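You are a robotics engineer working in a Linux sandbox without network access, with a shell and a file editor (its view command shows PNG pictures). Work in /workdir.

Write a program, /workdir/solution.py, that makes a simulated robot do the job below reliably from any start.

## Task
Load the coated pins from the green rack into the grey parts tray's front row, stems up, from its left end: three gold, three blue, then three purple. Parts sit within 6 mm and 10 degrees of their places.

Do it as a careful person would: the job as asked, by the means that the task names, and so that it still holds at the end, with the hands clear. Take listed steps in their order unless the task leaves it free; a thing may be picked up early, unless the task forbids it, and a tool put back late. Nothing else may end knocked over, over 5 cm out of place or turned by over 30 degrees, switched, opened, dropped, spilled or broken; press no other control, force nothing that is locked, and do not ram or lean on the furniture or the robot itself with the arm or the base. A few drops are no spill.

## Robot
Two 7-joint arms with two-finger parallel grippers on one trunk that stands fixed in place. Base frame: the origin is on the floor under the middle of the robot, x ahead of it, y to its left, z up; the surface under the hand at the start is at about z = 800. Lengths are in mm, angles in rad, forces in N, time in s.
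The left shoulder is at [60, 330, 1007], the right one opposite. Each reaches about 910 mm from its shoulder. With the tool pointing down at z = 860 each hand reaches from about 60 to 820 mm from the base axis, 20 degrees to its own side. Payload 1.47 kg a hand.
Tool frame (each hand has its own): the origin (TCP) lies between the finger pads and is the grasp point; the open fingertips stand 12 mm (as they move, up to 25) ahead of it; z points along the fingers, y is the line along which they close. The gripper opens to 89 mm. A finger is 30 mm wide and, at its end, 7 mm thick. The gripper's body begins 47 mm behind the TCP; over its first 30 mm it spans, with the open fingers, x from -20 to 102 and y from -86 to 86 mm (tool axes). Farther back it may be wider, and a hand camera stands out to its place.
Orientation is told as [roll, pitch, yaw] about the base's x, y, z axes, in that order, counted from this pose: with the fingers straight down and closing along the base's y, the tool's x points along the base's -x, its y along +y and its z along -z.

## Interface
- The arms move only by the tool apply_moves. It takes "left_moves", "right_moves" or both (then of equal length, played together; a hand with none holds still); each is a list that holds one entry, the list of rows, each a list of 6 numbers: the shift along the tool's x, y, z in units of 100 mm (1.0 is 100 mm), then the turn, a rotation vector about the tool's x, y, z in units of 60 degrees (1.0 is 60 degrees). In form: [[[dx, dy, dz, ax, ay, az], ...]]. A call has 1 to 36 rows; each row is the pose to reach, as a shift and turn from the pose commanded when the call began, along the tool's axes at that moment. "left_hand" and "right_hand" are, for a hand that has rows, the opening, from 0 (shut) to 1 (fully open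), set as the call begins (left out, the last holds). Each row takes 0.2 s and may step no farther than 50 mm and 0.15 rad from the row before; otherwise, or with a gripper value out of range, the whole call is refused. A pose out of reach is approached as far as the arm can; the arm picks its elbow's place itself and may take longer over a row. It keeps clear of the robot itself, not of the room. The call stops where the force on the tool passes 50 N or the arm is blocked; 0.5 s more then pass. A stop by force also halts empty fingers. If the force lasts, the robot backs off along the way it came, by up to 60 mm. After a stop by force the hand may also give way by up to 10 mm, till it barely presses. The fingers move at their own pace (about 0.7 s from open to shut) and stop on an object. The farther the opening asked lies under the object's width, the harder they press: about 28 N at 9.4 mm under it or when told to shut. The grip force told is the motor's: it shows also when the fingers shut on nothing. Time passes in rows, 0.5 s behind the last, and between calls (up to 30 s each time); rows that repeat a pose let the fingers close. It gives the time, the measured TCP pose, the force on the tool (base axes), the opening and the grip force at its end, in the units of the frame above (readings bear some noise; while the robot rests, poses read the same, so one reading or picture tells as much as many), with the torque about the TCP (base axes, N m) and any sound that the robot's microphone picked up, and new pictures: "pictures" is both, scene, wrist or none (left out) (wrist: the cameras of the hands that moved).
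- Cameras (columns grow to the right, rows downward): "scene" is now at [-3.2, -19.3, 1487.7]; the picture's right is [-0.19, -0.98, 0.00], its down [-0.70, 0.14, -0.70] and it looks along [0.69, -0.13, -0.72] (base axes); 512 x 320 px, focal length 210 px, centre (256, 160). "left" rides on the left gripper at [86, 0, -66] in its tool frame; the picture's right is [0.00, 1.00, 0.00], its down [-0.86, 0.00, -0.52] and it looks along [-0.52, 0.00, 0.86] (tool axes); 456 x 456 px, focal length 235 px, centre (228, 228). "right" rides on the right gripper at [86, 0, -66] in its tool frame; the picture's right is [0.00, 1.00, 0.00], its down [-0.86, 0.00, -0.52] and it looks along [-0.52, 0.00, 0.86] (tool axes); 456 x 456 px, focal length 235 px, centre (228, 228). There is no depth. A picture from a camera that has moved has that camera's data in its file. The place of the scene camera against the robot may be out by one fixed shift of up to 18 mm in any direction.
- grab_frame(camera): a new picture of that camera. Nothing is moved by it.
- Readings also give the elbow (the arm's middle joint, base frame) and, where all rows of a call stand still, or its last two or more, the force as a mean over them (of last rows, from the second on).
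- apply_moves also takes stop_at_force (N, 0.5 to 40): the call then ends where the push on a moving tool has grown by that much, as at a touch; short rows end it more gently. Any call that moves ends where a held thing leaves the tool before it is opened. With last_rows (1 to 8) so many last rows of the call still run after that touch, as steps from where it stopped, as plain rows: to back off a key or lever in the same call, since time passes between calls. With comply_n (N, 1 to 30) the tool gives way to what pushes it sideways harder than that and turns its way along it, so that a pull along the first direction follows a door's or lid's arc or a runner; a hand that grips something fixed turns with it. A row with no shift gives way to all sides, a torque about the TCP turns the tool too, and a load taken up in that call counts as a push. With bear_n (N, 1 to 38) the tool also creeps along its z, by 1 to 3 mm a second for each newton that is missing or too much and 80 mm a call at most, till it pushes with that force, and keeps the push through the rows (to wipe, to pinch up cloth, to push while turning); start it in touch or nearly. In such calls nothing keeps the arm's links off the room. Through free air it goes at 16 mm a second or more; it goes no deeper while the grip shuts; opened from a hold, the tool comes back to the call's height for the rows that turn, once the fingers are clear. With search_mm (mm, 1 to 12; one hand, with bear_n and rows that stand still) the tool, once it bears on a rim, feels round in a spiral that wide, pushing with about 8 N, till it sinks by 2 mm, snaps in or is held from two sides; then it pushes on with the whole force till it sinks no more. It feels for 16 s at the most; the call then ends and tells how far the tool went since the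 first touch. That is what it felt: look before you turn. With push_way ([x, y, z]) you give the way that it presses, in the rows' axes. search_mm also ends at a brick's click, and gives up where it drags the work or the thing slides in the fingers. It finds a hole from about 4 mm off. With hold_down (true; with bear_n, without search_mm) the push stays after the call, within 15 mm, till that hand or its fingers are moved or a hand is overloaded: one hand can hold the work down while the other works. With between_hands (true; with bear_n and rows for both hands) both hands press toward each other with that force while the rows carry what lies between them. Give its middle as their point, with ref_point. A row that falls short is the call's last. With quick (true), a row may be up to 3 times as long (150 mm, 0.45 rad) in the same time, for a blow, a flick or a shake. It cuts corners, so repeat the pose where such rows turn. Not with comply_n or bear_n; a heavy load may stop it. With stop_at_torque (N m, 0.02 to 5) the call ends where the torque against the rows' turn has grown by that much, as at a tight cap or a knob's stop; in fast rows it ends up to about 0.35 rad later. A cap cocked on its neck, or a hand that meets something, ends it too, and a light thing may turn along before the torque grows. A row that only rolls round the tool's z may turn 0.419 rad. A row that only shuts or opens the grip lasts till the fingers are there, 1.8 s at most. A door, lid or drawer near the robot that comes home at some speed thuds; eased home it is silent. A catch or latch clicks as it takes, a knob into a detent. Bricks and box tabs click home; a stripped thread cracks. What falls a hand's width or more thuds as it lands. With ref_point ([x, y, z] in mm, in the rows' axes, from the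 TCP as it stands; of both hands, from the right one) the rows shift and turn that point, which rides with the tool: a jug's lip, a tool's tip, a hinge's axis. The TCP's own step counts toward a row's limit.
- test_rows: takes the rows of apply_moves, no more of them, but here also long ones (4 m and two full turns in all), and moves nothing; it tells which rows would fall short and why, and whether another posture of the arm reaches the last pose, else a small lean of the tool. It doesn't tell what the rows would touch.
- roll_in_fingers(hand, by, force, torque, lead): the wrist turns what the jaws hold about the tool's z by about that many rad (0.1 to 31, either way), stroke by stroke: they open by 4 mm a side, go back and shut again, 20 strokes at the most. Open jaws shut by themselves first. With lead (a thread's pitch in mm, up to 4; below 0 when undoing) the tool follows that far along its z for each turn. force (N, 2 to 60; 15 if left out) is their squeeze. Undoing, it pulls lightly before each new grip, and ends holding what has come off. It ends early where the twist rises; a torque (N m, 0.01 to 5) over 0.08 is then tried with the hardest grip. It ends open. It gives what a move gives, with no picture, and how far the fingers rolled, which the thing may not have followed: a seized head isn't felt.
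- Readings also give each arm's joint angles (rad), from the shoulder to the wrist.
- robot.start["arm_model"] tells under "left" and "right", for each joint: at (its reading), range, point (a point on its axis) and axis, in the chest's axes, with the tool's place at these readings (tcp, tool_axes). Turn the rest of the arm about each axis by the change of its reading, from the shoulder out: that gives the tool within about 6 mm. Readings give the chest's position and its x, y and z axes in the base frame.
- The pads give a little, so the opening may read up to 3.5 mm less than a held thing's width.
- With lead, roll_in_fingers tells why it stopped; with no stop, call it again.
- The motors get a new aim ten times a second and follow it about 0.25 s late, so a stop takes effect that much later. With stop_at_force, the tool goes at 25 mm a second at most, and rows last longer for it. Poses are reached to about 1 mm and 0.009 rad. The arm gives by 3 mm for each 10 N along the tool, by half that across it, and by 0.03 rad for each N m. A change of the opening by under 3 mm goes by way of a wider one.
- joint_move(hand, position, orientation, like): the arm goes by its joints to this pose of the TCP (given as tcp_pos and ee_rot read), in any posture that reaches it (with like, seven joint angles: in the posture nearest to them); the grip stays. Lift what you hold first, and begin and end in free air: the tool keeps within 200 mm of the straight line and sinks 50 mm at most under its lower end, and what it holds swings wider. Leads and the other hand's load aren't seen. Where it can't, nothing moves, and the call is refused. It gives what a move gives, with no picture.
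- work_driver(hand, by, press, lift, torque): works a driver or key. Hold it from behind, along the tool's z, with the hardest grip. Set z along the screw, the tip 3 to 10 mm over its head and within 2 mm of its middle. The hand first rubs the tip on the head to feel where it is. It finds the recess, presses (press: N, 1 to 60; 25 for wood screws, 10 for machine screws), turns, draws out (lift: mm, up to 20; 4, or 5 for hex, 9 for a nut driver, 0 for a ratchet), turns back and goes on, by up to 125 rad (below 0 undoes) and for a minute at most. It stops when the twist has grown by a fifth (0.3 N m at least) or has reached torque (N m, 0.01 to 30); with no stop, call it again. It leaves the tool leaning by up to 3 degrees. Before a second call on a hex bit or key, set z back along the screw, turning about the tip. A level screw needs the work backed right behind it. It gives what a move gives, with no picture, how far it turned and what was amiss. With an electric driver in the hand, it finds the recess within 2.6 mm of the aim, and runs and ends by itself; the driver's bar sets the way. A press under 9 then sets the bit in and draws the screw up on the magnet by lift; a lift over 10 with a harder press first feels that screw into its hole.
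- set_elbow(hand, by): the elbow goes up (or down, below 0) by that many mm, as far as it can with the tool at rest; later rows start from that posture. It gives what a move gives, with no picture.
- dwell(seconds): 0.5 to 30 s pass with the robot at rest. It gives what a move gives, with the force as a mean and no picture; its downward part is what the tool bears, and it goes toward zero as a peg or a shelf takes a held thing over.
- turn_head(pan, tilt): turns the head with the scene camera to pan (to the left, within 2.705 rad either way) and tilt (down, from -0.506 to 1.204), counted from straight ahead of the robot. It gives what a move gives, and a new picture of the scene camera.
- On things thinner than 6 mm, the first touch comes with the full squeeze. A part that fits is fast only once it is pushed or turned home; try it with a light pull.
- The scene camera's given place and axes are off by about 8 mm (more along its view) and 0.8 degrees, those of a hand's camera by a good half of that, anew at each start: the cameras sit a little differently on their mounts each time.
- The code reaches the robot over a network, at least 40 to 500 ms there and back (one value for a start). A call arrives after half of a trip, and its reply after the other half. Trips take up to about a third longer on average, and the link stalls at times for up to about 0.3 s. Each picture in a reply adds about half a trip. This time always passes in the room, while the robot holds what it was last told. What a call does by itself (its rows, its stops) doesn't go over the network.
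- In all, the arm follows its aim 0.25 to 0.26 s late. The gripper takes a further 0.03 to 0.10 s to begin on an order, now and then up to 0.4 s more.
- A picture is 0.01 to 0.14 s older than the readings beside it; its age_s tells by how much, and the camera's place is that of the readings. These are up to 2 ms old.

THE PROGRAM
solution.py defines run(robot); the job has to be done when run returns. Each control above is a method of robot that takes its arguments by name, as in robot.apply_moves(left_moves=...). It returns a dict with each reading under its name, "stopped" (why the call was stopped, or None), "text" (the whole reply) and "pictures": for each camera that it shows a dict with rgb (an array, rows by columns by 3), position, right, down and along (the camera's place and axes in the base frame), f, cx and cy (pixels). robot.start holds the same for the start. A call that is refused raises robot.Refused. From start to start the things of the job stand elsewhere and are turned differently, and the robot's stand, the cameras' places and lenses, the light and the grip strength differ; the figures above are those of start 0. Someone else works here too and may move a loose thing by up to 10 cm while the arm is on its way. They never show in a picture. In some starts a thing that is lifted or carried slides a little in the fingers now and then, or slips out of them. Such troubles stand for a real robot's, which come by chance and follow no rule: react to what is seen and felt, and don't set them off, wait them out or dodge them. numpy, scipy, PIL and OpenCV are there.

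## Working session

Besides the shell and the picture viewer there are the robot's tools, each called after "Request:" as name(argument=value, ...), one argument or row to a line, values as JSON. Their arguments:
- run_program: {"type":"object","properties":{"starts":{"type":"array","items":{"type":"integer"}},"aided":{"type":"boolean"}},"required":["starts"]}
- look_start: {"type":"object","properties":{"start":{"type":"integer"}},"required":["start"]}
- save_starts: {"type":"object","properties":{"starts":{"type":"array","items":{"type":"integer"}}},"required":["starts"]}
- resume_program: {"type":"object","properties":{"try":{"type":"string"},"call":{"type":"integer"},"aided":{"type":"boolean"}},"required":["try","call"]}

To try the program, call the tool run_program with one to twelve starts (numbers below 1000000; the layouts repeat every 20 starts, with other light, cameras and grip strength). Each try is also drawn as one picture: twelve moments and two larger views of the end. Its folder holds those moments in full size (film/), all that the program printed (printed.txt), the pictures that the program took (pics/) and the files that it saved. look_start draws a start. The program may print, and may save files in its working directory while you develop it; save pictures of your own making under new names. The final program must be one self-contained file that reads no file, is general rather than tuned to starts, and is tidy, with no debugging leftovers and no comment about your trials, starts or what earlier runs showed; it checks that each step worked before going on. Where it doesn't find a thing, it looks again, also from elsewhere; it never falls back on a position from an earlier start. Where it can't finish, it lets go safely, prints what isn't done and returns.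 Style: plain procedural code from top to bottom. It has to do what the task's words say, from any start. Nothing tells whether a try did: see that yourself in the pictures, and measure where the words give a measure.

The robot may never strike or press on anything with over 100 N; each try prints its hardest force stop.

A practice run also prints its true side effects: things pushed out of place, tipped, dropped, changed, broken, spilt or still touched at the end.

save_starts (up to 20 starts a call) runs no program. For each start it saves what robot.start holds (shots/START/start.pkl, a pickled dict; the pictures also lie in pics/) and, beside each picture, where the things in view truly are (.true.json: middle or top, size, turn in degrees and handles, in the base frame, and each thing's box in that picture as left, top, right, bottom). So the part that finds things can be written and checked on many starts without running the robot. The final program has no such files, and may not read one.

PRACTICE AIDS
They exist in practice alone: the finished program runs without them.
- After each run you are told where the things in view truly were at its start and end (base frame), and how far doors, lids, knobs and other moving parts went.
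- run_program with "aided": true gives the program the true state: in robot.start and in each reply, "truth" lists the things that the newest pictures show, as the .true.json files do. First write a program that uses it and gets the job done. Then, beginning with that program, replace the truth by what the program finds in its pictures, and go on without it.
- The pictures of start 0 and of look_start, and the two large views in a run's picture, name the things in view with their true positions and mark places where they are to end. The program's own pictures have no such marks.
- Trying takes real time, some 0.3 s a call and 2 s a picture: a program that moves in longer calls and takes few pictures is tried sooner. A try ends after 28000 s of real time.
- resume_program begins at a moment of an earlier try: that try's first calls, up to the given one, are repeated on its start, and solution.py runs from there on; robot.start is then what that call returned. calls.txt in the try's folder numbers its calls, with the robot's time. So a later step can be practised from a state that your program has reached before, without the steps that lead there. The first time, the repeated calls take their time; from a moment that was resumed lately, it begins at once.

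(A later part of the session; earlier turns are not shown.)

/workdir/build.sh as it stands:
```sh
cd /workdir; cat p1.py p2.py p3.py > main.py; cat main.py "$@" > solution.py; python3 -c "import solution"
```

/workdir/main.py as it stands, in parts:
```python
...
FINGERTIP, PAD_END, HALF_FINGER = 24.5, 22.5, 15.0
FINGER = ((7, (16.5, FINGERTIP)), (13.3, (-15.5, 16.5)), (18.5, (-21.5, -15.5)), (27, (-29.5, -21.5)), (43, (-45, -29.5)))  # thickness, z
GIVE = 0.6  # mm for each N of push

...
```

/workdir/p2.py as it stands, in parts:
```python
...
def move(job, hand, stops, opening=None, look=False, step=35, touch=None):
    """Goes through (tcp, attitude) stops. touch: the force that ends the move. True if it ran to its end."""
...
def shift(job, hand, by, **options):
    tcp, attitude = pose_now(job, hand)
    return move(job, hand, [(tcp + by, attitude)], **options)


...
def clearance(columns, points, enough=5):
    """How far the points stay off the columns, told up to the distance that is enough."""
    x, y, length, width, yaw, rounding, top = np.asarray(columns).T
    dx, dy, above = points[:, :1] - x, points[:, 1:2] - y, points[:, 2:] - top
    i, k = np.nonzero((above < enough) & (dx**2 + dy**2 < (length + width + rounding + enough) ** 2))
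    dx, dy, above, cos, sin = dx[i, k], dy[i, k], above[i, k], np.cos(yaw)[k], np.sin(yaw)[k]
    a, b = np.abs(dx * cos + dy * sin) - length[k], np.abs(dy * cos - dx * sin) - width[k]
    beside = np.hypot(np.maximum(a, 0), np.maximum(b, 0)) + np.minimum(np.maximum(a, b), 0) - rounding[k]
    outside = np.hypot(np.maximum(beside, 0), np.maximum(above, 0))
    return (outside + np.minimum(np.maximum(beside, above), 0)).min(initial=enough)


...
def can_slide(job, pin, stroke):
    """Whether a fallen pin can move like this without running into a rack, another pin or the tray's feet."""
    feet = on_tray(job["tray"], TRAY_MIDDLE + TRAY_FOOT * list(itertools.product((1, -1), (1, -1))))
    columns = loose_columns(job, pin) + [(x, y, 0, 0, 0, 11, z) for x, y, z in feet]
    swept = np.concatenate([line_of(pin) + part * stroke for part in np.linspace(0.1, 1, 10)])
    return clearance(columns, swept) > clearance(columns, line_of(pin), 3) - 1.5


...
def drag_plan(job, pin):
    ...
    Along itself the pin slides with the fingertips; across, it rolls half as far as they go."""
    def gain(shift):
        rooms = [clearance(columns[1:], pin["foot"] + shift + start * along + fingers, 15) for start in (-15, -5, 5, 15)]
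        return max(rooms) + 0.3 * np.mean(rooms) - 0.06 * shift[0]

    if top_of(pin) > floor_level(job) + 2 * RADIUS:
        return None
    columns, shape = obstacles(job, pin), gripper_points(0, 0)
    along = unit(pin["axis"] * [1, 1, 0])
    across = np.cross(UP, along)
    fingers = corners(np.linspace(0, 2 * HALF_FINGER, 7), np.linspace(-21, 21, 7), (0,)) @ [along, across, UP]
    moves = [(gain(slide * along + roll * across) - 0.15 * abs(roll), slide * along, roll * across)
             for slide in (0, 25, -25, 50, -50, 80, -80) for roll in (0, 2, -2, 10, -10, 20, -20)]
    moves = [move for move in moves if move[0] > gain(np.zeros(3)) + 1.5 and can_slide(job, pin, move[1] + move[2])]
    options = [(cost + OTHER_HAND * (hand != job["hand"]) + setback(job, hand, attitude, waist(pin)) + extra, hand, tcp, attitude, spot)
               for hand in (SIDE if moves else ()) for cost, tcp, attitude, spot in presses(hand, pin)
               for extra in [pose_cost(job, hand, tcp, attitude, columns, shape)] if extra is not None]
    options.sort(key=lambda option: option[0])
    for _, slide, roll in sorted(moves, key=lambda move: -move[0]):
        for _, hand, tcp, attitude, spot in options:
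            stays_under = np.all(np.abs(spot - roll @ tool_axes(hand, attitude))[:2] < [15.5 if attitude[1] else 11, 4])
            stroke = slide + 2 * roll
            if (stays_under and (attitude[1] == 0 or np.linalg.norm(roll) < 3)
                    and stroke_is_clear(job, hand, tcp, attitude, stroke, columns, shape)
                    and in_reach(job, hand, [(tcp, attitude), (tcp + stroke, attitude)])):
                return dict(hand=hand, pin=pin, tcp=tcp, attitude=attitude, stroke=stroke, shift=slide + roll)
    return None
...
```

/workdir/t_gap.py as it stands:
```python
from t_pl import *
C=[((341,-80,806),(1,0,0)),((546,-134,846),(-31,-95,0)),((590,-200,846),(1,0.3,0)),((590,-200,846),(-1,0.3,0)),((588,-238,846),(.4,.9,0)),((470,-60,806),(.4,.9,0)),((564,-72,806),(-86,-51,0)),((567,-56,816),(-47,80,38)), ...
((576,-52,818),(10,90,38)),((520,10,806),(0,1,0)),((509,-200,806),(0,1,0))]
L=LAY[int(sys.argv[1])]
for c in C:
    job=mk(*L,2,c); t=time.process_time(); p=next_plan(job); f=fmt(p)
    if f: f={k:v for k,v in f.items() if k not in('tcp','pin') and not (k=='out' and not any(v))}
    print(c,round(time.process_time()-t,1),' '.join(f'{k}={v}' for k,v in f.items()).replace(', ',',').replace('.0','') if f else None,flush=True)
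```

```bash
cd /workdir; python3 - <<'E'
s=open('p2.py').read()
s=s.replace('''    outside = np.hypot(np.maximum(beside, 0), np.maximum(above, 0))
    return (outside + np.minimum''','''    gap = np.hypot(np.maximum(beside, 0), np.maximum(above, 0))
    return (gap + np.minimum''')
s=s.replace('''    moves = [move for move in moves if move[0] > gain(np.zeros(3)) + 1.5 and can_slide(job, pin, move[1] + move[2])]
''','''    least = gain(np.zeros(3)) + 1.5
    moves = [(worth, slide, roll) for worth, slide, roll in moves if worth > least and can_slide(job, pin, slide + roll)]
''').replace('sorted(moves, key=lambda move: -move[0])','sorted(moves, key=lambda entry: -entry[0])')
s=s.replace('''    def gain(shift):
        rooms = [clearance(columns[1:], pin["foot"] + shift + start * along + fingers, 15) for start in (-15, -5, 5, 15)]
        return max(rooms) + 0.3 * np.mean(rooms) - 0.06 * shift[0]''','''    def gain(by):
        rooms = [clearance(columns[1:], pin["foot"] + by + start * along + fingers, 15) for start in (-15, -5, 5, 15)]
        return max(rooms) + 0.3 * np.mean(rooms) - 0.06 * by[0]''')
open('p2.py','w').write(s)
s=open('p1.py').read()
s=s.replace('''FINGER = ((7, (16.5, FINGERTIP)), (13.3, (-15.5, 16.5)), (18.5, (-21.5, -15.5)), (27, (-29.5, -21.5)), (43, (-45, -29.5)))  # thickness, z''','''FINGER = ((7, (16.5, FINGERTIP)), (13.3, (-15.5, 16.5)), (18.5, (-21.5, -15.5)),
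          (27, (-29.5, -21.5)), (43, (-45, -29.5)))  # its thickness over spans of the tool's z''')
open('p1.py','w').write(s)
E
sh build.sh; cmp main.py solution.py && tail -3 solution.py; python3 t_gap.py 0 | cut -c1-130 | sed -n '1p;7p;9p;10p'; cp solution.py final_candidate.py
```

```text
    else:
        print(f"Not done, as {trouble}. Still open, counted from the left:",
              ", ".join(f"place {k + 1} ({ORDER[k]})" for k in open_places(job)) or "the last check")
((341, -80, 806), (1, 0, 0)) 3.2 cost=23 hand=right attitude=[180,-35] foot=[-19.4,0,41.7] width=12 opening=20 goal=((0,2),[135,55
((564, -72, 806), (-86, -51, 0)) 26.6 hand=right attitude=[59.3,0] stroke=[-31.7,4.5,0] shift=[-26.6,-4.2,0]
((560, -47, 806), (-88, 46, 0)) 21.2 hand=right attitude=[117.6,0] stroke=[-89.4,1.6,0] shift=[-80.2,19.3,0]
((591, -38, 806), (1, 0.02, 0)) 9.6 hand=right attitude=[90,0] stroke=[-80,-1.6,0] shift=[-80,-1.6,0]
```

Request:
run_program(
  starts=[100,101,102,103,104,105,106,107,108,109,110,111],
)

```text
start 100: the program ran to its end; ended at 392 s after 126 calls; force stops 0; side effects: none; picture: runs/031_start100/film.png
truly, at the start (base frame, mm): coated pin middle [612.0, 21.0, 840.0], turned -90.0 degrees; coated pin middle [544.0, 21.0, 840.0], turned -90.0 degrees; coated pin middle [680.0, 21.0, 840.0], turned -90.0 degrees; coated pin middle [578.0, 21.0, 840.0], turned -90.0 degrees; coated pin middle [646.0, 21.0, 840.0], turned -90.0 degrees; coated pin middle [544.0, -13.0, 840.0], turned -90.0 degrees; coated pin middle [578.0, -13.0, 840.0], turned -90.0 degrees; coated pin middle [646.0, -13.0, 840.0], turned -90.0 degrees; coated pin middle [612.0, -13.0, 840.0], turned -90.0 degrees; pin rack middle [615.0, 120.0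, 812.0], turned -90.0 degrees; infeed rack middle [612.0, 4.0, 812.0], turned -90.0 degrees
truly, at the end (base frame, mm): coated pin middle [530.0, -162.0, 855.0], turned -1.0 degrees; coated pin middle [530.0, -142.0, 855.0], turned 0.0 degrees; coated pin middle [531.0, -183.0, 855.0], turned 0.0 degrees; coated pin middle [531.0, -223.0, 855.0], turned 0.0 degrees; coated pin middle [532.0, -244.0, 855.0], turned 0.0 degrees; coated pin middle [531.0, -203.0, 855.0], turned 0.0 degrees; coated pin middle [532.0, -264.0, 855.0], turned 0.0 degrees; coated pin middle [533.0, -304.0, 855.0], turned 0.0 degrees; coated pin middle [533.0, -284.0, 855.0], turned 0.0 degrees
All nine pins are seen in their places.

start 101: the program ran to its end; ended at 363 s after 125 calls; force stops 0; side effects: none; picture: runs/031_start101/film.png
truly, at the start (base frame, mm): coated pin middle [612.0, 171.0, 840.0], turned -90.0 degrees; coated pin middle [544.0, 171.0, 840.0], turned -90.0 degrees; coated pin middle [680.0, 171.0, 840.0], turned -90.0 degrees; coated pin middle [578.0, 171.0, 840.0], turned -90.0 degrees; coated pin middle [646.0, 171.0, 840.0], turned -90.0 degrees; coated pin middle [544.0, 137.0, 840.0], turned -90.0 degrees; coated pin middle [578.0, 137.0, 840.0], turned -90.0 degrees; coated pin middle [646.0, 137.0, 840.0], turned -90.0 degrees; coated pin middle [612.0, 137.0, 840.0], turned -90.0 degrees; parts tray middle [660.0, -106.0, 820.0], turned -89.0 degrees; steel pin middle [724.0, -110.0, 855.0], turned -171.0 degrees; steel pin middle [724.0, -131.0, 855.0], turned -134.0 degrees; steel pin middle [723.0, -90.0, 855.0], turned 152.0 degrees; steel pin middle [723.0, -70.0, 855.0], turned 115.0 degrees; steel pin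 middle [723.0, -49.0, 855.0], turned 78.0 degrees; steel pin middle [722.0, -29.0, 855.0], turned 41.0 degrees
truly, at the end (base frame, mm): coated pin middle [530.0, -12.0, 855.0], turned 180.0 degrees; coated pin middle [530.0, 9.0, 855.0], turned 180.0 degrees; coated pin middle [531.0, -32.0, 855.0], turned 180.0 degrees; coated pin middle [531.0, -72.0, 855.0], turned -180.0 degrees; coated pin middle [532.0, -93.0, 855.0], turned -180.0 degrees; coated pin middle [532.0, -52.0, 855.0], turned -180.0 degrees; coated pin middle [532.0, -113.0, 855.0], turned -180.0 degrees; coated pin middle [533.0, -154.0, 855.0], turned 180.0 degrees; coated pin middle [533.0, -133.0, 855.0], turned -180.0 degrees; pin rack middle [615.0, 270.0, 812.0], turned -90.0 degrees
All nine pins are seen in their places.

start 102: the program ran to its end; ended at 394 s after 131 calls; force stops 0; side effects: none; picture: runs/031_start102/film.png
truly, at the start (base frame, mm): coated pin middle [662.0, 71.0, 840.0], turned -90.0 degrees; coated pin middle [594.0, 71.0, 840.0], turned -90.0 degrees; coated pin middle [730.0, 71.0, 840.0], turned -90.0 degrees; coated pin middle [628.0, 71.0, 840.0], turned -90.0 degrees; coated pin middle [696.0, 71.0, 840.0], turned -90.0 degrees; coated pin middle [594.0, 37.0, 840.0], turned -90.0 degrees; coated pin middle [628.0, 37.0, 840.0], turned -90.0 degrees; coated pin middle [696.0, 37.0, 840.0], turned -90.0 degrees; coated pin middle [662.0, 37.0, 840.0], turned -90.0 degrees; pin rack middle [665.0, 170.0, 812.0], turned -90.0 degrees
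truly, at the end (base frame, mm): coated pin middle [580.0, -113.0, 855.0], turned 0.0 degrees; coated pin middle [580.0, -92.0, 855.0], turned 0.0 degrees; coated pin middle [581.0, -132.0, 855.0], turned 0.0 degrees; coated pin middle [581.0, -172.0, 855.0], turned -8.0 degrees; coated pin middle [582.0, -194.0, 855.0], turned 0.0 degrees; coated pin middle [581.0, -153.0, 855.0], turned 0.0 degrees; coated pin middle [582.0, -214.0, 855.0], turned -11.0 degrees; coated pin middle [584.0, -254.0, 855.0], turned 0.0 degrees; coated pin middle [583.0, -233.0, 855.0], turned 0.0 degrees
All nine pins are seen in their places.

start 103: the program ran to its end; ended at 355 s after 125 calls; force stops 0; side effects: none; picture: runs/031_start103/film.png
truly, at the start (base frame, mm): coated pin middle [662.0, 171.0, 840.0], turned -90.0 degrees; coated pin middle [594.0, 171.0, 840.0], turned -90.0 degrees; coated pin middle [730.0, 171.0, 840.0], turned -90.0 degrees; coated pin middle [628.0, 171.0, 840.0], turned -90.0 degrees; coated pin middle [696.0, 171.0, 840.0], turned -90.0 degrees; coated pin middle [594.0, 137.0, 840.0], turned -90.0 degrees; coated pin middle [628.0, 137.0, 840.0], turned -90.0 degrees; coated pin middle [696.0, 137.0, 840.0], turned -90.0 degrees; coated pin middle [662.0, 137.0, 840.0], turned -90.0 degrees
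truly, at the end (base frame, mm): coated pin middle [581.0, -11.0, 855.0], turned -180.0 degrees; coated pin middle [580.0, 9.0, 855.0], turned -180.0 degrees; coated pin middle [581.0, -32.0, 855.0], turned -180.0 degrees; coated pin middle [582.0, -73.0, 855.0], turned 180.0 degrees; coated pin middle [582.0, -93.0, 855.0], turned 180.0 degrees; coated pin middle [581.0, -52.0, 855.0], turned 180.0 degrees; coated pin middle [582.0, -113.0, 855.0], turned 180.0 degrees; coated pin middle [583.0, -154.0, 855.0], turned 180.0 degrees; coated pin middle [583.0, -134.0, 855.0], turned 180.0 degrees
All nine pins are seen in their places.

start 104: the program ran to its end; ended at 373 s after 126 calls; force stops 0; side effects: none; picture: runs/031_start104/film.png
truly, at the start (base frame, mm): coated pin middle [612.0, 21.0, 840.0], turned -90.0 degrees; coated pin middle [544.0, 21.0, 840.0], turned -90.0 degrees; coated pin middle [680.0, 21.0, 840.0], turned -90.0 degrees; coated pin middle [578.0, 21.0, 840.0], turned -90.0 degrees; coated pin middle [646.0, 21.0, 840.0], turned -90.0 degrees; coated pin middle [544.0, -13.0, 840.0], turned -90.0 degrees; coated pin middle [578.0, -13.0, 840.0], turned -90.0 degrees; coated pin middle [646.0, -13.0, 840.0], turned -90.0 degrees; coated pin middle [612.0, -13.0, 840.0], turned -90.0 degrees; pin rack middle [615.0, 120.0, 812.0], turned -90.0 degrees; infeed rack middle [612.0, 4.0, 812.0], turned -90.0 degrees; parts tray middle [660.0, -256.0, 820.0], turned -89.0 degrees
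truly, at the end (base frame, mm): coated pin middle [530.0, -163.0, 855.0], turned 0.0 degrees; coated pin middle [530.0, -141.0, 855.0], turned 0.0 degrees; coated pin middle [531.0, -182.0, 855.0], turned 0.0 degrees; coated pin middle [532.0, -223.0, 855.0], turned 0.0 degrees; coated pin middle [532.0, -243.0, 855.0], turned 0.0 degrees; coated pin middle [531.0, -202.0, 855.0], turned 0.0 degrees; coated pin middle [532.0, -264.0, 855.0], turned 0.0 degrees; coated pin middle [533.0, -303.0, 855.0], turned 0.0 degrees; coated pin middle [533.0, -284.0, 855.0], turned -1.0 degrees
All nine pins are seen in their places.

start 105: the program ran to its end; ended at 409 s after 127 calls; force stops 0; side effects: none; picture: runs/031_start105/film.png
truly, at the start (base frame, mm): coated pin middle [612.0, 171.0, 840.0], turned -90.0 degrees; coated pin middle [544.0, 171.0, 840.0], turned -90.0 degrees; coated pin middle [680.0, 171.0, 840.0], turned -90.0 degrees; coated pin middle [578.0, 171.0, 840.0], turned -90.0 degrees; coated pin middle [646.0, 171.0, 840.0], turned -90.0 degrees; coated pin middle [544.0, 137.0, 840.0], turned -90.0 degrees; coated pin middle [578.0, 137.0, 840.0], turned -90.0 degrees; coated pin middle [646.0, 137.0, 840.0], turned -90.0 degrees; coated pin middle [612.0, 137.0, 840.0], turned -90.0 degrees; pin rack middle [615.0, 270.0, 812.0], turned -90.0 degrees; infeed rack middle [612.0, 154.0, 812.0], turned -90.0 degrees; parts tray middle [660.0, -106.0, 820.0], turned -89.0 degrees
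truly, at the end (base frame, mm): coated pin middle [531.0, -11.0, 855.0], turned 180.0 degrees; coated pin middle [530.0, 9.0, 855.0], turned -149.0 degrees; coated pin middle [531.0, -32.0, 855.0], turned 180.0 degrees; coated pin middle [532.0, -73.0, 855.0], turned 179.0 degrees; coated pin middle [532.0, -93.0, 855.0], turned 180.0 degrees; coated pin middle [531.0, -52.0, 855.0], turned -180.0 degrees; coated pin middle [532.0, -113.0, 855.0], turned -180.0 degrees; coated pin middle [533.0, -153.0, 855.0], turned 179.0 degrees; coated pin middle [533.0, -133.0, 855.0], turned -179.0 degrees; pin rack middle [615.0, 270.0, 812.0], turned -90.0 degrees
All nine pins are seen in their places.

start 106: the program ran to its end; ended at 488 s after 141 calls; force stops 0; side effects: none; picture: runs/031_start106/film.png
truly, at the start (base frame, mm): coated pin middle [662.0, 71.0, 840.0], turned -90.0 degrees; coated pin middle [594.0, 71.0, 840.0], turned -90.0 degrees; coated pin middle [730.0, 71.0, 840.0], turned -90.0 degrees; coated pin middle [628.0, 71.0, 840.0], turned -90.0 degrees; coated pin middle [696.0, 71.0, 840.0], turned -90.0 degrees; coated pin middle [594.0, 37.0, 840.0], turned -90.0 degrees; coated pin middle [628.0, 37.0, 840.0], turned -90.0 degrees; coated pin middle [696.0, 37.0, 840.0], turned -90.0 degrees; coated pin middle [662.0, 37.0, 840.0], turned -90.0 degrees; pin rack middle [665.0, 170.0, 812.0], turned -90.0 degrees; infeed rack middle [662.0, 54.0, 812.0], turned -90.0 degrees
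truly, at the end (base frame, mm): coated pin middle [580.0, -113.0, 855.0], turned 0.0 degrees; coated pin middle [580.0, -92.0, 855.0], turned 47.0 degrees; coated pin middle [581.0, -133.0, 855.0], turned -7.0 degrees; coated pin middle [582.0, -173.0, 855.0], turned -1.0 degrees; coated pin middle [582.0, -194.0, 855.0], turned 0.0 degrees; coated pin middle [581.0, -153.0, 855.0], turned 0.0 degrees; coated pin middle [582.0, -213.0, 855.0], turned -13.0 degrees; coated pin middle [584.0, -255.0, 855.0], turned 7.0 degrees; coated pin middle [583.0, -233.0, 855.0], turned 0.0 degrees
All nine pins are seen in their places.

start 107: the program ran to its end; ended at 352 s after 130 calls; force stops 0; side effects: none; picture: runs/031_start107/film.png
truly, at the start (base frame, mm): coated pin middle [662.0, 171.0, 840.0], turned -90.0 degrees; coated pin middle [594.0, 171.0, 840.0], turned -90.0 degrees; coated pin middle [730.0, 171.0, 840.0], turned -90.0 degrees; coated pin middle [628.0, 171.0, 840.0], turned -90.0 degrees; coated pin middle [696.0, 171.0, 840.0], turned -90.0 degrees; coated pin middle [594.0, 137.0, 840.0], turned -90.0 degrees; coated pin middle [628.0, 137.0, 840.0], turned -90.0 degrees; coated pin middle [696.0, 137.0, 840.0], turned -90.0 degrees; coated pin middle [662.0, 137.0, 840.0], turned -90.0 degrees; pin rack middle [665.0, 270.0, 812.0], turned -90.0 degrees; infeed rack middle [662.0, 154.0, 812.0], turned -90.0 degrees; parts tray middle [710.0, -106.0, 820.0], turned -89.0 degrees
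truly, at the end (base frame, mm): coated pin middle [580.0, -11.0, 855.0], turned -180.0 degrees; coated pin middle [580.0, 9.0, 855.0], turned -170.0 degrees; coated pin middle [582.0, -31.0, 855.0], turned -173.0 degrees; coated pin middle [583.0, -72.0, 855.0], turned -167.0 degrees; coated pin middle [583.0, -94.0, 855.0], turned 180.0 degrees; coated pin middle [581.0, -52.0, 855.0], turned -166.0 degrees; coated pin middle [582.0, -113.0, 855.0], turned -180.0 degrees; coated pin middle [583.0, -154.0, 855.0], turned -180.0 degrees; coated pin middle [584.0, -134.0, 855.0], turned -180.0 degrees
All nine pins are seen in their places.

start 108: the program ran to its end; ended at 435 s after 139 calls; force stops 0; side effects: none; picture: runs/031_start108/film.png
truly, at the start (base frame, mm): coated pin middle [612.0, 21.0, 840.0], turned -90.0 degrees; coated pin middle [544.0, 21.0, 840.0], turned -90.0 degrees; coated pin middle [680.0, 21.0, 840.0], turned -90.0 degrees; coated pin middle [578.0, 21.0, 840.0], turned -90.0 degrees; coated pin middle [646.0, 21.0, 840.0], turned -90.0 degrees; coated pin middle [544.0, -13.0, 840.0], turned -90.0 degrees; coated pin middle [578.0, -13.0, 840.0], turned -90.0 degrees; coated pin middle [646.0, -13.0, 840.0], turned -90.0 degrees; coated pin middle [612.0, -13.0, 840.0], turned -90.0 degrees; pin rack middle [615.0, 120.0, 812.0], turned -90.0 degrees; infeed rack middle [612.0, 4.0, 812.0], turned -90.0 degrees; parts tray middle [660.0, -256.0, 820.0], turned -89.0 degrees; scorched pin middle [722.0, -138.0, 855.0], turned -33.0 degrees; steel pin middle [722.0, -159.0, 855.0], turned 4.0 degrees; steel pin middle [722.0, -179.0, 855.0], turned 41.0 degrees; steel pin middle [723.0, -199.0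, 855.0], turned 78.0 degrees
truly, at the end (base frame, mm): coated pin middle [531.0, -163.0, 855.0], turned -1.0 degrees; coated pin middle [530.0, -142.0, 855.0], turned 0.0 degrees; coated pin middle [531.0, -183.0, 855.0], turned 0.0 degrees; coated pin middle [533.0, -223.0, 855.0], turned 1.0 degrees; coated pin middle [532.0, -243.0, 855.0], turned 1.0 degrees; coated pin middle [532.0, -203.0, 855.0], turned 0.0 degrees; coated pin middle [532.0, -263.0, 855.0], turned 15.0 degrees; coated pin middle [533.0, -305.0, 855.0], turned 0.0 degrees; coated pin middle [533.0, -285.0, 855.0], turned 0.0 degrees
All nine pins are seen in their places.

start 109: the program ran to its end; ended at 379 s after 125 calls; force stops 0; side effects: none; picture: runs/031_start109/film.png
truly, at the start (base frame, mm): coated pin middle [612.0, 171.0, 840.0], turned -90.0 degrees; coated pin middle [544.0, 171.0, 840.0], turned -90.0 degrees; coated pin middle [680.0, 171.0, 840.0], turned -90.0 degrees; coated pin middle [578.0, 171.0, 840.0], turned -90.0 degrees; coated pin middle [646.0, 171.0, 840.0], turned -90.0 degrees; coated pin middle [544.0, 137.0, 840.0], turned -90.0 degrees; coated pin middle [578.0, 137.0, 840.0], turned -90.0 degrees; coated pin middle [646.0, 137.0, 840.0], turned -90.0 degrees; coated pin middle [612.0, 137.0, 840.0], turned -90.0 degrees; infeed rack middle [612.0, 154.0, 812.0], turned -90.0 degrees; pin rack middle [615.0, 270.0, 812.0], turned -90.0 degrees; parts tray middle [660.0, -106.0, 820.0], turned -89.0 degrees
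truly, at the end (base frame, mm): coated pin middle [530.0, -12.0, 855.0], turned -180.0 degrees; coated pin middle [530.0, 9.0, 855.0], turned -180.0 degrees; coated pin middle [531.0, -32.0, 855.0], turned -180.0 degrees; coated pin middle [531.0, -73.0, 855.0], turned -180.0 degrees; coated pin middle [532.0, -92.0, 855.0], turned 180.0 degrees; coated pin middle [531.0, -53.0, 855.0], turned -179.0 degrees; coated pin middle [533.0, -113.0, 855.0], turned -180.0 degrees; coated pin middle [533.0, -153.0, 855.0], turned 179.0 degrees; coated pin middle [533.0, -133.0, 855.0], turned -180.0 degrees; pin rack middle [615.0, 270.0, 812.0], turned -90.0 degrees
All nine pins are seen in their places.

start 110: the program ran to its end; ended at 425 s after 131 calls; force stops 0; side effects: none; picture: runs/031_start110/film.png
truly, at the start (base frame, mm): coated pin middle [662.0, 71.0, 840.0], turned -90.0 degrees; coated pin middle [594.0, 71.0, 840.0], turned -90.0 degrees; coated pin middle [730.0, 71.0, 840.0], turned -90.0 degrees; coated pin middle [628.0, 71.0, 840.0], turned -90.0 degrees; coated pin middle [696.0, 71.0, 840.0], turned -90.0 degrees; coated pin middle [594.0, 37.0, 840.0], turned -90.0 degrees; coated pin middle [628.0, 37.0, 840.0], turned -90.0 degrees; coated pin middle [696.0, 37.0, 840.0], turned -90.0 degrees; coated pin middle [662.0, 37.0, 840.0], turned -90.0 degrees; pin rack middle [665.0, 170.0, 812.0], turned -90.0 degrees; infeed rack middle [662.0, 54.0, 812.0], turned -90.0 degrees
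truly, at the end (base frame, mm): coated pin middle [580.0, -112.0, 855.0], turned 0.0 degrees; coated pin middle [580.0, -92.0, 855.0], turned 11.0 degrees; coated pin middle [581.0, -133.0, 855.0], turned 0.0 degrees; coated pin middle [582.0, -174.0, 855.0], turned 9.0 degrees; coated pin middle [582.0, -194.0, 855.0], turned 7.0 degrees; coated pin middle [581.0, -153.0, 855.0], turned 0.0 degrees; coated pin middle [583.0, -214.0, 855.0], turned 0.0 degrees; coated pin middle [583.0, -253.0, 855.0], turned 10.0 degrees; coated pin middle [582.0, -234.0, 855.0], turned -8.0 degrees
All nine pins are seen in their places.

start 111: the program ran to its end; ended at 361 s after 135 calls; force stops 0; side effects: none; picture: runs/031_start111/film.png
truly, at the start (base frame, mm): coated pin middle [662.0, 171.0, 840.0], turned -90.0 degrees; coated pin middle [594.0, 171.0, 840.0], turned -90.0 degrees; coated pin middle [730.0, 171.0, 840.0], turned -90.0 degrees; coated pin middle [628.0, 171.0, 840.0], turned -90.0 degrees; coated pin middle [696.0, 171.0, 840.0], turned -90.0 degrees; coated pin middle [594.0, 137.0, 840.0], turned -90.0 degrees; coated pin middle [628.0, 137.0, 840.0], turned -90.0 degrees; coated pin middle [696.0, 137.0, 840.0], turned -90.0 degrees; coated pin middle [662.0, 137.0, 840.0], turned -90.0 degrees; pin rack middle [665.0, 270.0, 812.0], turned -90.0 degrees; infeed rack middle [662.0, 154.0, 812.0], turned -90.0 degrees
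truly, at the end (base frame, mm): coated pin middle [580.0, -11.0, 855.0], turned 180.0 degrees; coated pin middle [580.0, 9.0, 855.0], turned -180.0 degrees; coated pin middle [581.0, -32.0, 855.0], turned 174.0 degrees; coated pin middle [582.0, -73.0, 855.0], turned -180.0 degrees; coated pin middle [582.0, -93.0, 855.0], turned -176.0 degrees; coated pin middle [582.0, -52.0, 855.0], turned 179.0 degrees; coated pin middle [583.0, -113.0, 855.0], turned -180.0 degrees; coated pin middle [583.0, -153.0, 855.0], turned 180.0 degrees; coated pin middle [584.0, -133.0, 855.0], turned -165.0 degrees
All nine pins are seen in their places.
```

```bash
cd /workdir; ls runs/031_start106; cat runs/031_start106/printed.txt; grep -il "leant\|slip\|left the tool\|blocked" runs/031_*/*.txt; cat > ends.py <<'E'
import sys,glob,json,numpy as np,cv2
tiles=[]
for d in sorted(glob.glob('runs/%s_*'%sys.argv[1]),key=lambda s:int(s.split('start')[1])):
    f=sorted(p for p in glob.glob(d+'/pics/*.png') if 'scene' not in p)[-2]
    im=cv2.imread(f)[110:330,60:400]
    im=cv2.resize(im,(425,275),interpolation=cv2.INTER_CUBIC); cv2.putText(im,d.split('_')[1],(5,20),0,0.7,(0,255,255),2); tiles.append(im)
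while len(tiles)%3: tiles.append(tiles[0]*0)
cv2.imwrite('m.png',np.vstack([np.hstack(tiles[i:i+3]) for i in range(0,len(tiles),3)]))
E
python3 ends.py 031; for s in 102 106 107 108 110 111; do echo $s $(awk '{print $4}' runs/031_start$s/calls.txt | sort | uniq -c | tr '\n' ' ') pics $(ls runs/031_start$s/pics/*.png | wc -l); done; echo 100 pics $(ls runs/031_start100/pics/*.png | wc -l)
```

```text
calls.txt
film
film.png
pics
printed.txt
solution.py
All nine pins are seen in their places.
102 122 apply_moves 9 test_rows pics 44
106 131 apply_moves 10 test_rows pics 54
107 121 apply_moves 9 test_rows pics 44
108 129 apply_moves 10 test_rows pics 53
110 122 apply_moves 9 test_rows pics 44
111 126 apply_moves 9 test_rows pics 44
100 pics 44
```

View /workdir/m.png

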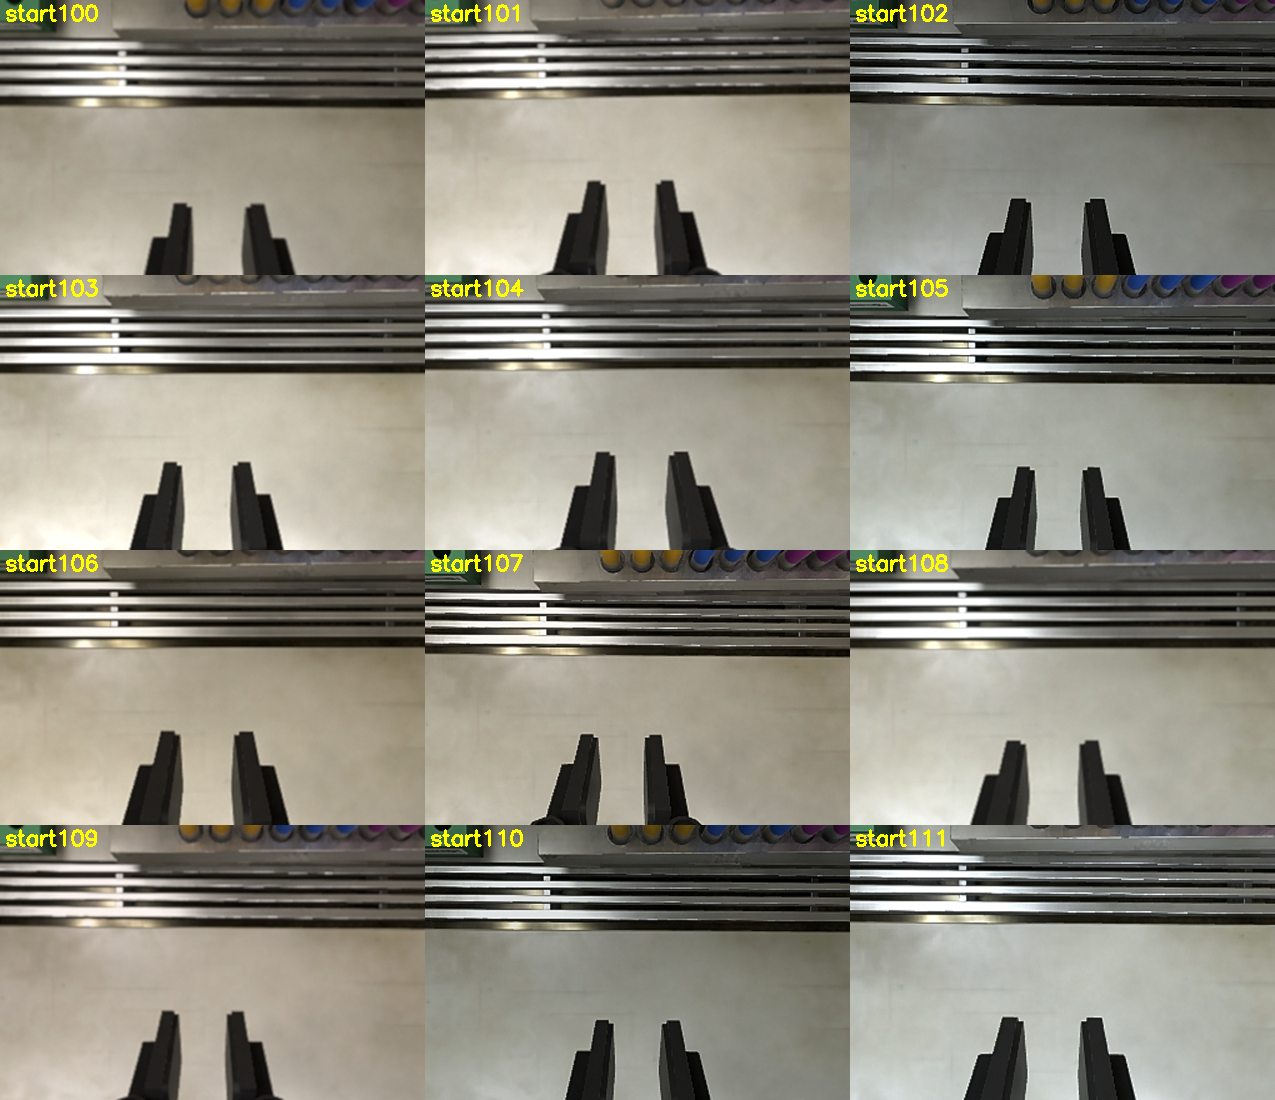

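```bash
cd /workdir && cat ends.py && cmp solution.py final_candidate.py && ls | head -80
```

```text
import sys,glob,json,numpy as np,cv2
tiles=[]
for d in sorted(glob.glob('runs/%s_*'%sys.argv[1]),key=lambda s:int(s.split('start')[1])):
    f=sorted(p for p in glob.glob(d+'/pics/*.png') if 'scene' not in p)[-2]
    im=cv2.imread(f)[110:330,60:400]
    im=cv2.resize(im,(425,275),interpolation=cv2.INTER_CUBIC); cv2.putText(im,d.split('_')[1],(5,20),0,0.7,(0,255,255),2); tiles.append(im)
while len(tiles)%3: tiles.append(tiles[0]*0)
cv2.imwrite('m.png',np.vstack([np.hstack(tiles[i:i+3]) for i in range(0,len(tiles),3)]))
aided_v1.py
build.sh
cal.py
cal0.pkl
cal1.pkl
cal2.pkl
cal3.pkl
cal4.pkl
cal6.pkl
cfg.py
dev.py
devtail.py
droptail.py
ends.py
exp.py
exp1.py
exptail.py
final_candidate.py
g0.txt
g2.txt
kin.py
leant.py
lg.sh
lib0.py
m.png
m2.png
m_scene.png
main.py
main_v1.py
mont.py
mot.py
movetail.py
p1.py
p1_v2.py
p1_v3.py
p2.py
p2_v2.py
p2_v3.py
p3.py
p3_v2.py
p3_v3.py
pics
runs
sc.pkl
shots
show.py
sm.py
solution.py
start0
stattail.py
t_bias.py
t_cal.py
t_cal2.py
t_cal3.py
t_cal4.py
t_cal5.py
t_ch.py
t_cmd.py
t_col.py
t_dbg.py
t_el.py
t_el2.py
t_fk.py
t_gap.py
t_gap2.py
t_gap3.py
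t_held.py
t_held2.py
t_land.py
t_off.py
t_pin.py
t_pl.py
t_pl2.py
t_plan.py
t_prof.py
t_put.py
t_sc.py
t_sc2.py
t_shape.py
t_sv.py
```

```bash
cd /workdir && sed -i 's/\[110:330,60:400\]/[0:200,70:440]/; s/(425,275)/(518,280)/' ends.py && python3 ends.py 031 && ls runs | grep ^031 && ls runs/031_start106 runs/031_start106/film
```

```text
031_start100
031_start101
031_start102
031_start103
031_start104
031_start105
031_start106
031_start107
031_start108
031_start109
031_start110
031_start111
runs/031_start106:
calls.txt
film
film.png
pics
printed.txt
solution.py

runs/031_start106/film:
00_0s.png
01_22s.png
02_50s.png
03_74s.png
04_105s.png
05_139s.png
06_177s.png
07_211s.png
08_273s.png
09_332s.png
10_416s.png
11_488s.png
```

View /workdir/m.png

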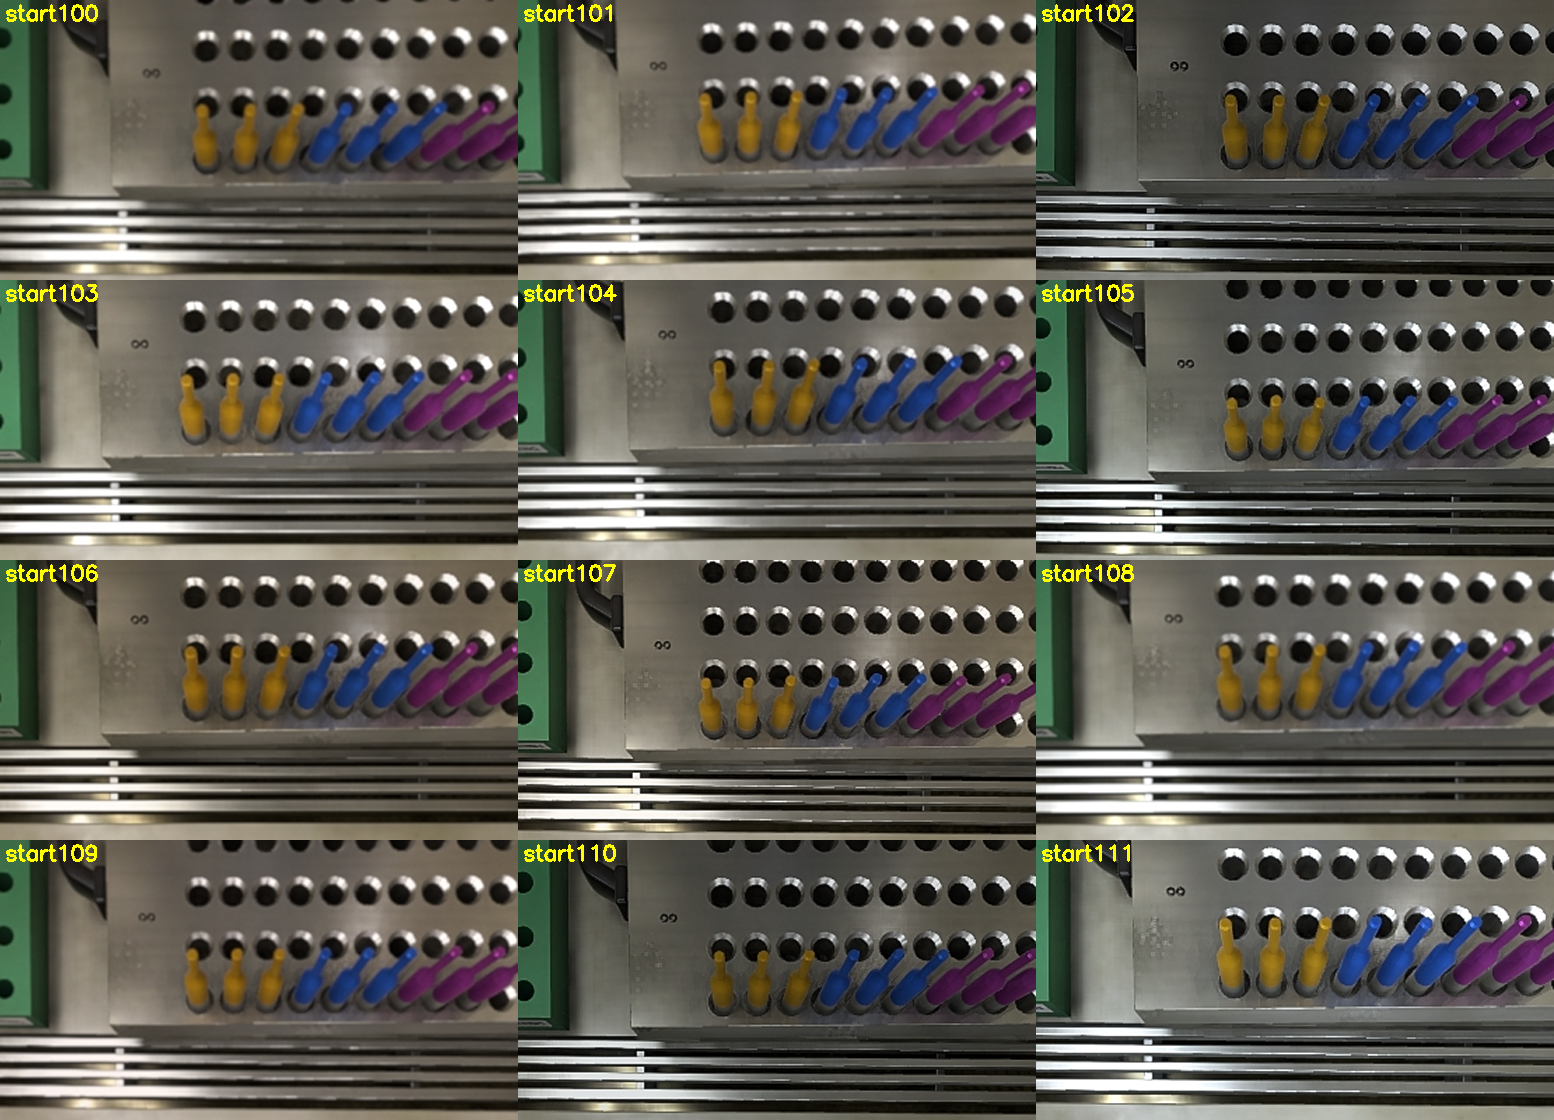

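```bash
cd /workdir && cat runs/031_start106/printed.txt | head -30; echo ----; wc -l runs/031_start10[5678]/calls.txt; grep -n "test_rows" runs/031_start106/calls.txt | cut -c1-100 | head -40; echo; grep -n "test_rows" runs/031_start108/calls.txt | cut -c1-100 | head -40; ls runs/031_start106/pics | grep png | tr '\n' ' '
```

```text
All nine pins are seen in their places.
----
  127 runs/031_start105/calls.txt
  141 runs/031_start106/calls.txt
  130 runs/031_start107/calls.txt
  139 runs/031_start108/calls.txt
  537 total
14:14 67.1 s test_rows
28:28 123.3 s test_rows
40:40 158.9 s test_rows
52:52 198.5 s test_rows
65:65 237.5 s test_rows
77:77 274.1 s test_rows
89:89 313.2 s test_rows
101:101 350.9 s test_rows
113:113 388.8 s test_rows
125:125 428.2 s test_rows

14:14 60.2 s test_rows
26:26 92.1 s test_rows
38:38 125.2 s test_rows
50:50 158.7 s test_rows
63:63 213.0 s test_rows
75:75 245.5 s test_rows
87:87 278.5 s test_rows
99:99 311.5 s test_rows
111:111 345.1 s test_rows
123:123 379.4 s test_rows
000_left.png 000_right.png 000_scene.png 004_left.png 008_right.png 010_right.png 011_right.png 013_right.png 014_right.png 016_right.png 018_right.png 019_right.png 020_right.png 024_right.png 029_right.png 031_right.png 032_right.png 034_right.png 035_right.png 036_right.png 038_right.png 040_right.png 041_right.png 044_right.png 049_right.png 057_right.png 060_right.png 065_right.png 073_right.png 076_right.png 082_right.png 089_right.png 091_right.png 096_right.png 103_right.png 106_right.png 110_right.png 117_right.png 120_right.png 124_right.png 131_right.png 134_right.png 138_right.png 145_right.png 147_right.png 152_right.png 159_right.png 161_right.png 166_right.png 172_right.png 174_right.png 175_right.png 176_right.png 177_right.png 
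```

```bash
cd /workdir && cut -c1-190 runs/031_start106/calls.txt | head -150
```

```text
1 2.9 s apply_moves
2 5.8 s apply_moves
3 13.5 s apply_moves
4 21.5 s apply_moves
5 28.5 s apply_moves
6 31.6 s apply_moves
7 35.1 s apply_moves
8 38.7 s apply_moves
9 42.2 s apply_moves
10 49.1 s apply_moves
11 51.8 s apply_moves
12 54.4 s apply_moves
13 57.1 s apply_moves
14 67.1 s test_rows
15 69.6 s apply_moves
16 73.8 s apply_moves
17 75.4 s apply_moves
18 77.8 s apply_moves
19 82.9 s apply_moves
20 86.8 s apply_moves
21 90.2 s apply_moves
22 92.7 s apply_moves
23 95.3 s apply_moves
24 98.3 s apply_moves
25 104.4 s apply_moves
26 106.9 s apply_moves
27 109.8 s apply_moves
28 123.3 s test_rows
29 125.9 s apply_moves
30 130.1 s apply_moves
31 131.8 s apply_moves
32 134.2 s apply_moves
33 138.6 s apply_moves
34 142.3 s apply_moves
35 146.6 s apply_moves
36 148.1 s apply_moves
37 149.9 s apply_moves
38 152.1 s apply_moves
39 156.6 s apply_moves
40 158.9 s test_rows
41 162.2 s apply_moves
42 166.4 s apply_moves
43 168.0 s apply_moves
44 170.4 s apply_moves
45 176.6 s apply_moves
46 180.4 s apply_moves
47 184.6 s apply_moves
48 186.1 s apply_moves
49 187.7 s apply_moves
50 189.9 s apply_moves
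51 194.3 s apply_moves
52 198.5 s test_rows
53 202.2 s apply_moves
54 206.5 s apply_moves
55 208.1 s apply_moves
56 210.6 s apply_moves
57 216.6 s apply_moves
58 218.0 s apply_moves
59 221.8 s apply_moves
60 226.1 s apply_moves
61 227.5 s apply_moves
62 229.2 s apply_moves
63 231.4 s apply_moves
64 235.7 s apply_moves
65 237.5 s test_rows
66 240.6 s apply_moves
67 244.9 s apply_moves
68 246.5 s apply_moves
69 248.9 s apply_moves
70 254.9 s apply_moves
71 258.7 s apply_moves
72 263.0 s apply_moves
73 264.4 s apply_moves
74 266.0 s apply_moves
75 268.2 s apply_moves
76 272.7 s apply_moves
77 274.1 s test_rows
78 277.5 s apply_moves
79 281.7 s apply_moves
80 283.4 s apply_moves
81 285.8 s apply_moves
82 292.1 s apply_moves
83 295.9 s apply_moves
84 300.1 s apply_moves
85 301.5 s apply_moves
86 303.1 s apply_moves
87 305.4 s apply_moves
88 309.9 s apply_moves
89 313.2 s test_rows
90 316.8 s apply_moves
91 320.9 s apply_moves
92 322.5 s apply_moves
93 325.0 s apply_moves
94 331.1 s apply_moves
95 335.0 s apply_moves
96 339.2 s apply_moves
97 340.6 s apply_moves
98 342.3 s apply_moves
99 344.7 s apply_moves
100 348.9 s apply_moves
101 350.9 s test_rows
102 354.1 s apply_moves
103 358.4 s apply_moves
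104 360.0 s apply_moves
105 362.4 s apply_moves
106 368.4 s apply_moves
107 372.3 s apply_moves
108 376.6 s apply_moves
109 378.0 s apply_moves
110 379.6 s apply_moves
111 381.9 s apply_moves
112 386.2 s apply_moves
113 388.8 s test_rows
114 392.4 s apply_moves
115 397.0 s apply_moves
116 399.0 s apply_moves
117 401.5 s apply_moves
118 407.5 s apply_moves
119 411.4 s apply_moves
120 415.6 s apply_moves
121 417.0 s apply_moves
122 418.7 s apply_moves
123 421.0 s apply_moves
124 425.5 s apply_moves
125 428.2 s test_rows
126 432.0 s apply_moves
127 436.4 s apply_moves
128 438.0 s apply_moves
129 440.5 s apply_moves
130 446.7 s apply_moves
131 450.5 s apply_moves
132 454.7 s apply_moves
133 456.1 s apply_moves
134 457.8 s apply_moves
135 460.0 s apply_moves
136 464.5 s apply_moves
137 467.7 s apply_moves
138 470.5 s apply_moves
139 473.1 s apply_moves
140 475.8 s apply_moves
141 487.8 s apply_moves
```

```bash
cd /workdir && python3 - <<'E'
import cv2,numpy as np,glob
def mont(d,names,out):
    t=[]
    for n in names:
        im=cv2.imread(f'{d}/pics/{n}');cv2.putText(im,n,(5,20),0,0.6,(0,255,255),2);t.append(im)
    while len(t)%4:t.append(t[0]*0)
    cv2.imwrite(out,np.vstack([np.hstack(t[i:i+4]) for i in range(0,len(t),4)]))
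import os
a=sorted(os.path.basename(p) for p in glob.glob('runs/031_start106/pics/*right.png'))
mont('runs/031_start106',[n for n in a if '020'<=n[:3]<='044'],'m.png')
b=sorted(os.path.basename(p) for p in glob.glob('runs/031_start108/pics/*right.png'))
print(b)
E
sed -n 48,66p runs/031_start108/calls.txt
```

```text
['000_right.png', '008_right.png', '010_right.png', '011_right.png', '013_right.png', '014_right.png', '016_right.png', '018_right.png', '019_right.png', '020_right.png', '024_right.png', '029_right.png', '037_right.png', '040_right.png', '045_right.png', '053_right.png', '056_right.png', '061_right.png', '069_right.png', '072_right.png', '077_right.png', '078_right.png', '079_right.png', '080_right.png', '082_right.png', '083_right.png', '085_right.png', '086_right.png', '089_right.png', '093_right.png', '100_right.png', '103_right.png', '107_right.png', '114_right.png', '117_right.png', '121_right.png', '128_right.png', '131_right.png', '135_right.png', '142_right.png', '144_right.png', '149_right.png', '156_right.png', '158_right.png', '162_right.png', '169_right.png', '170_right.png', '171_right.png', '172_right.png', '174_right.png']
48 153.1 s apply_moves
49 157.2 s apply_moves
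50 158.7 s test_rows
51 161.4 s apply_moves
52 165.2 s apply_moves
53 166.3 s apply_moves
54 168.2 s apply_moves
55 170.9 s apply_moves
56 173.9 s apply_moves
57 176.0 s apply_moves
58 178.1 s apply_moves
59 180.7 s apply_moves
60 191.6 s apply_moves
61 193.8 s apply_moves
62 196.1 s apply_moves
63 213.0 s test_rows
64 215.3 s apply_moves
65 219.2 s apply_moves
66 220.5 s apply_moves
```

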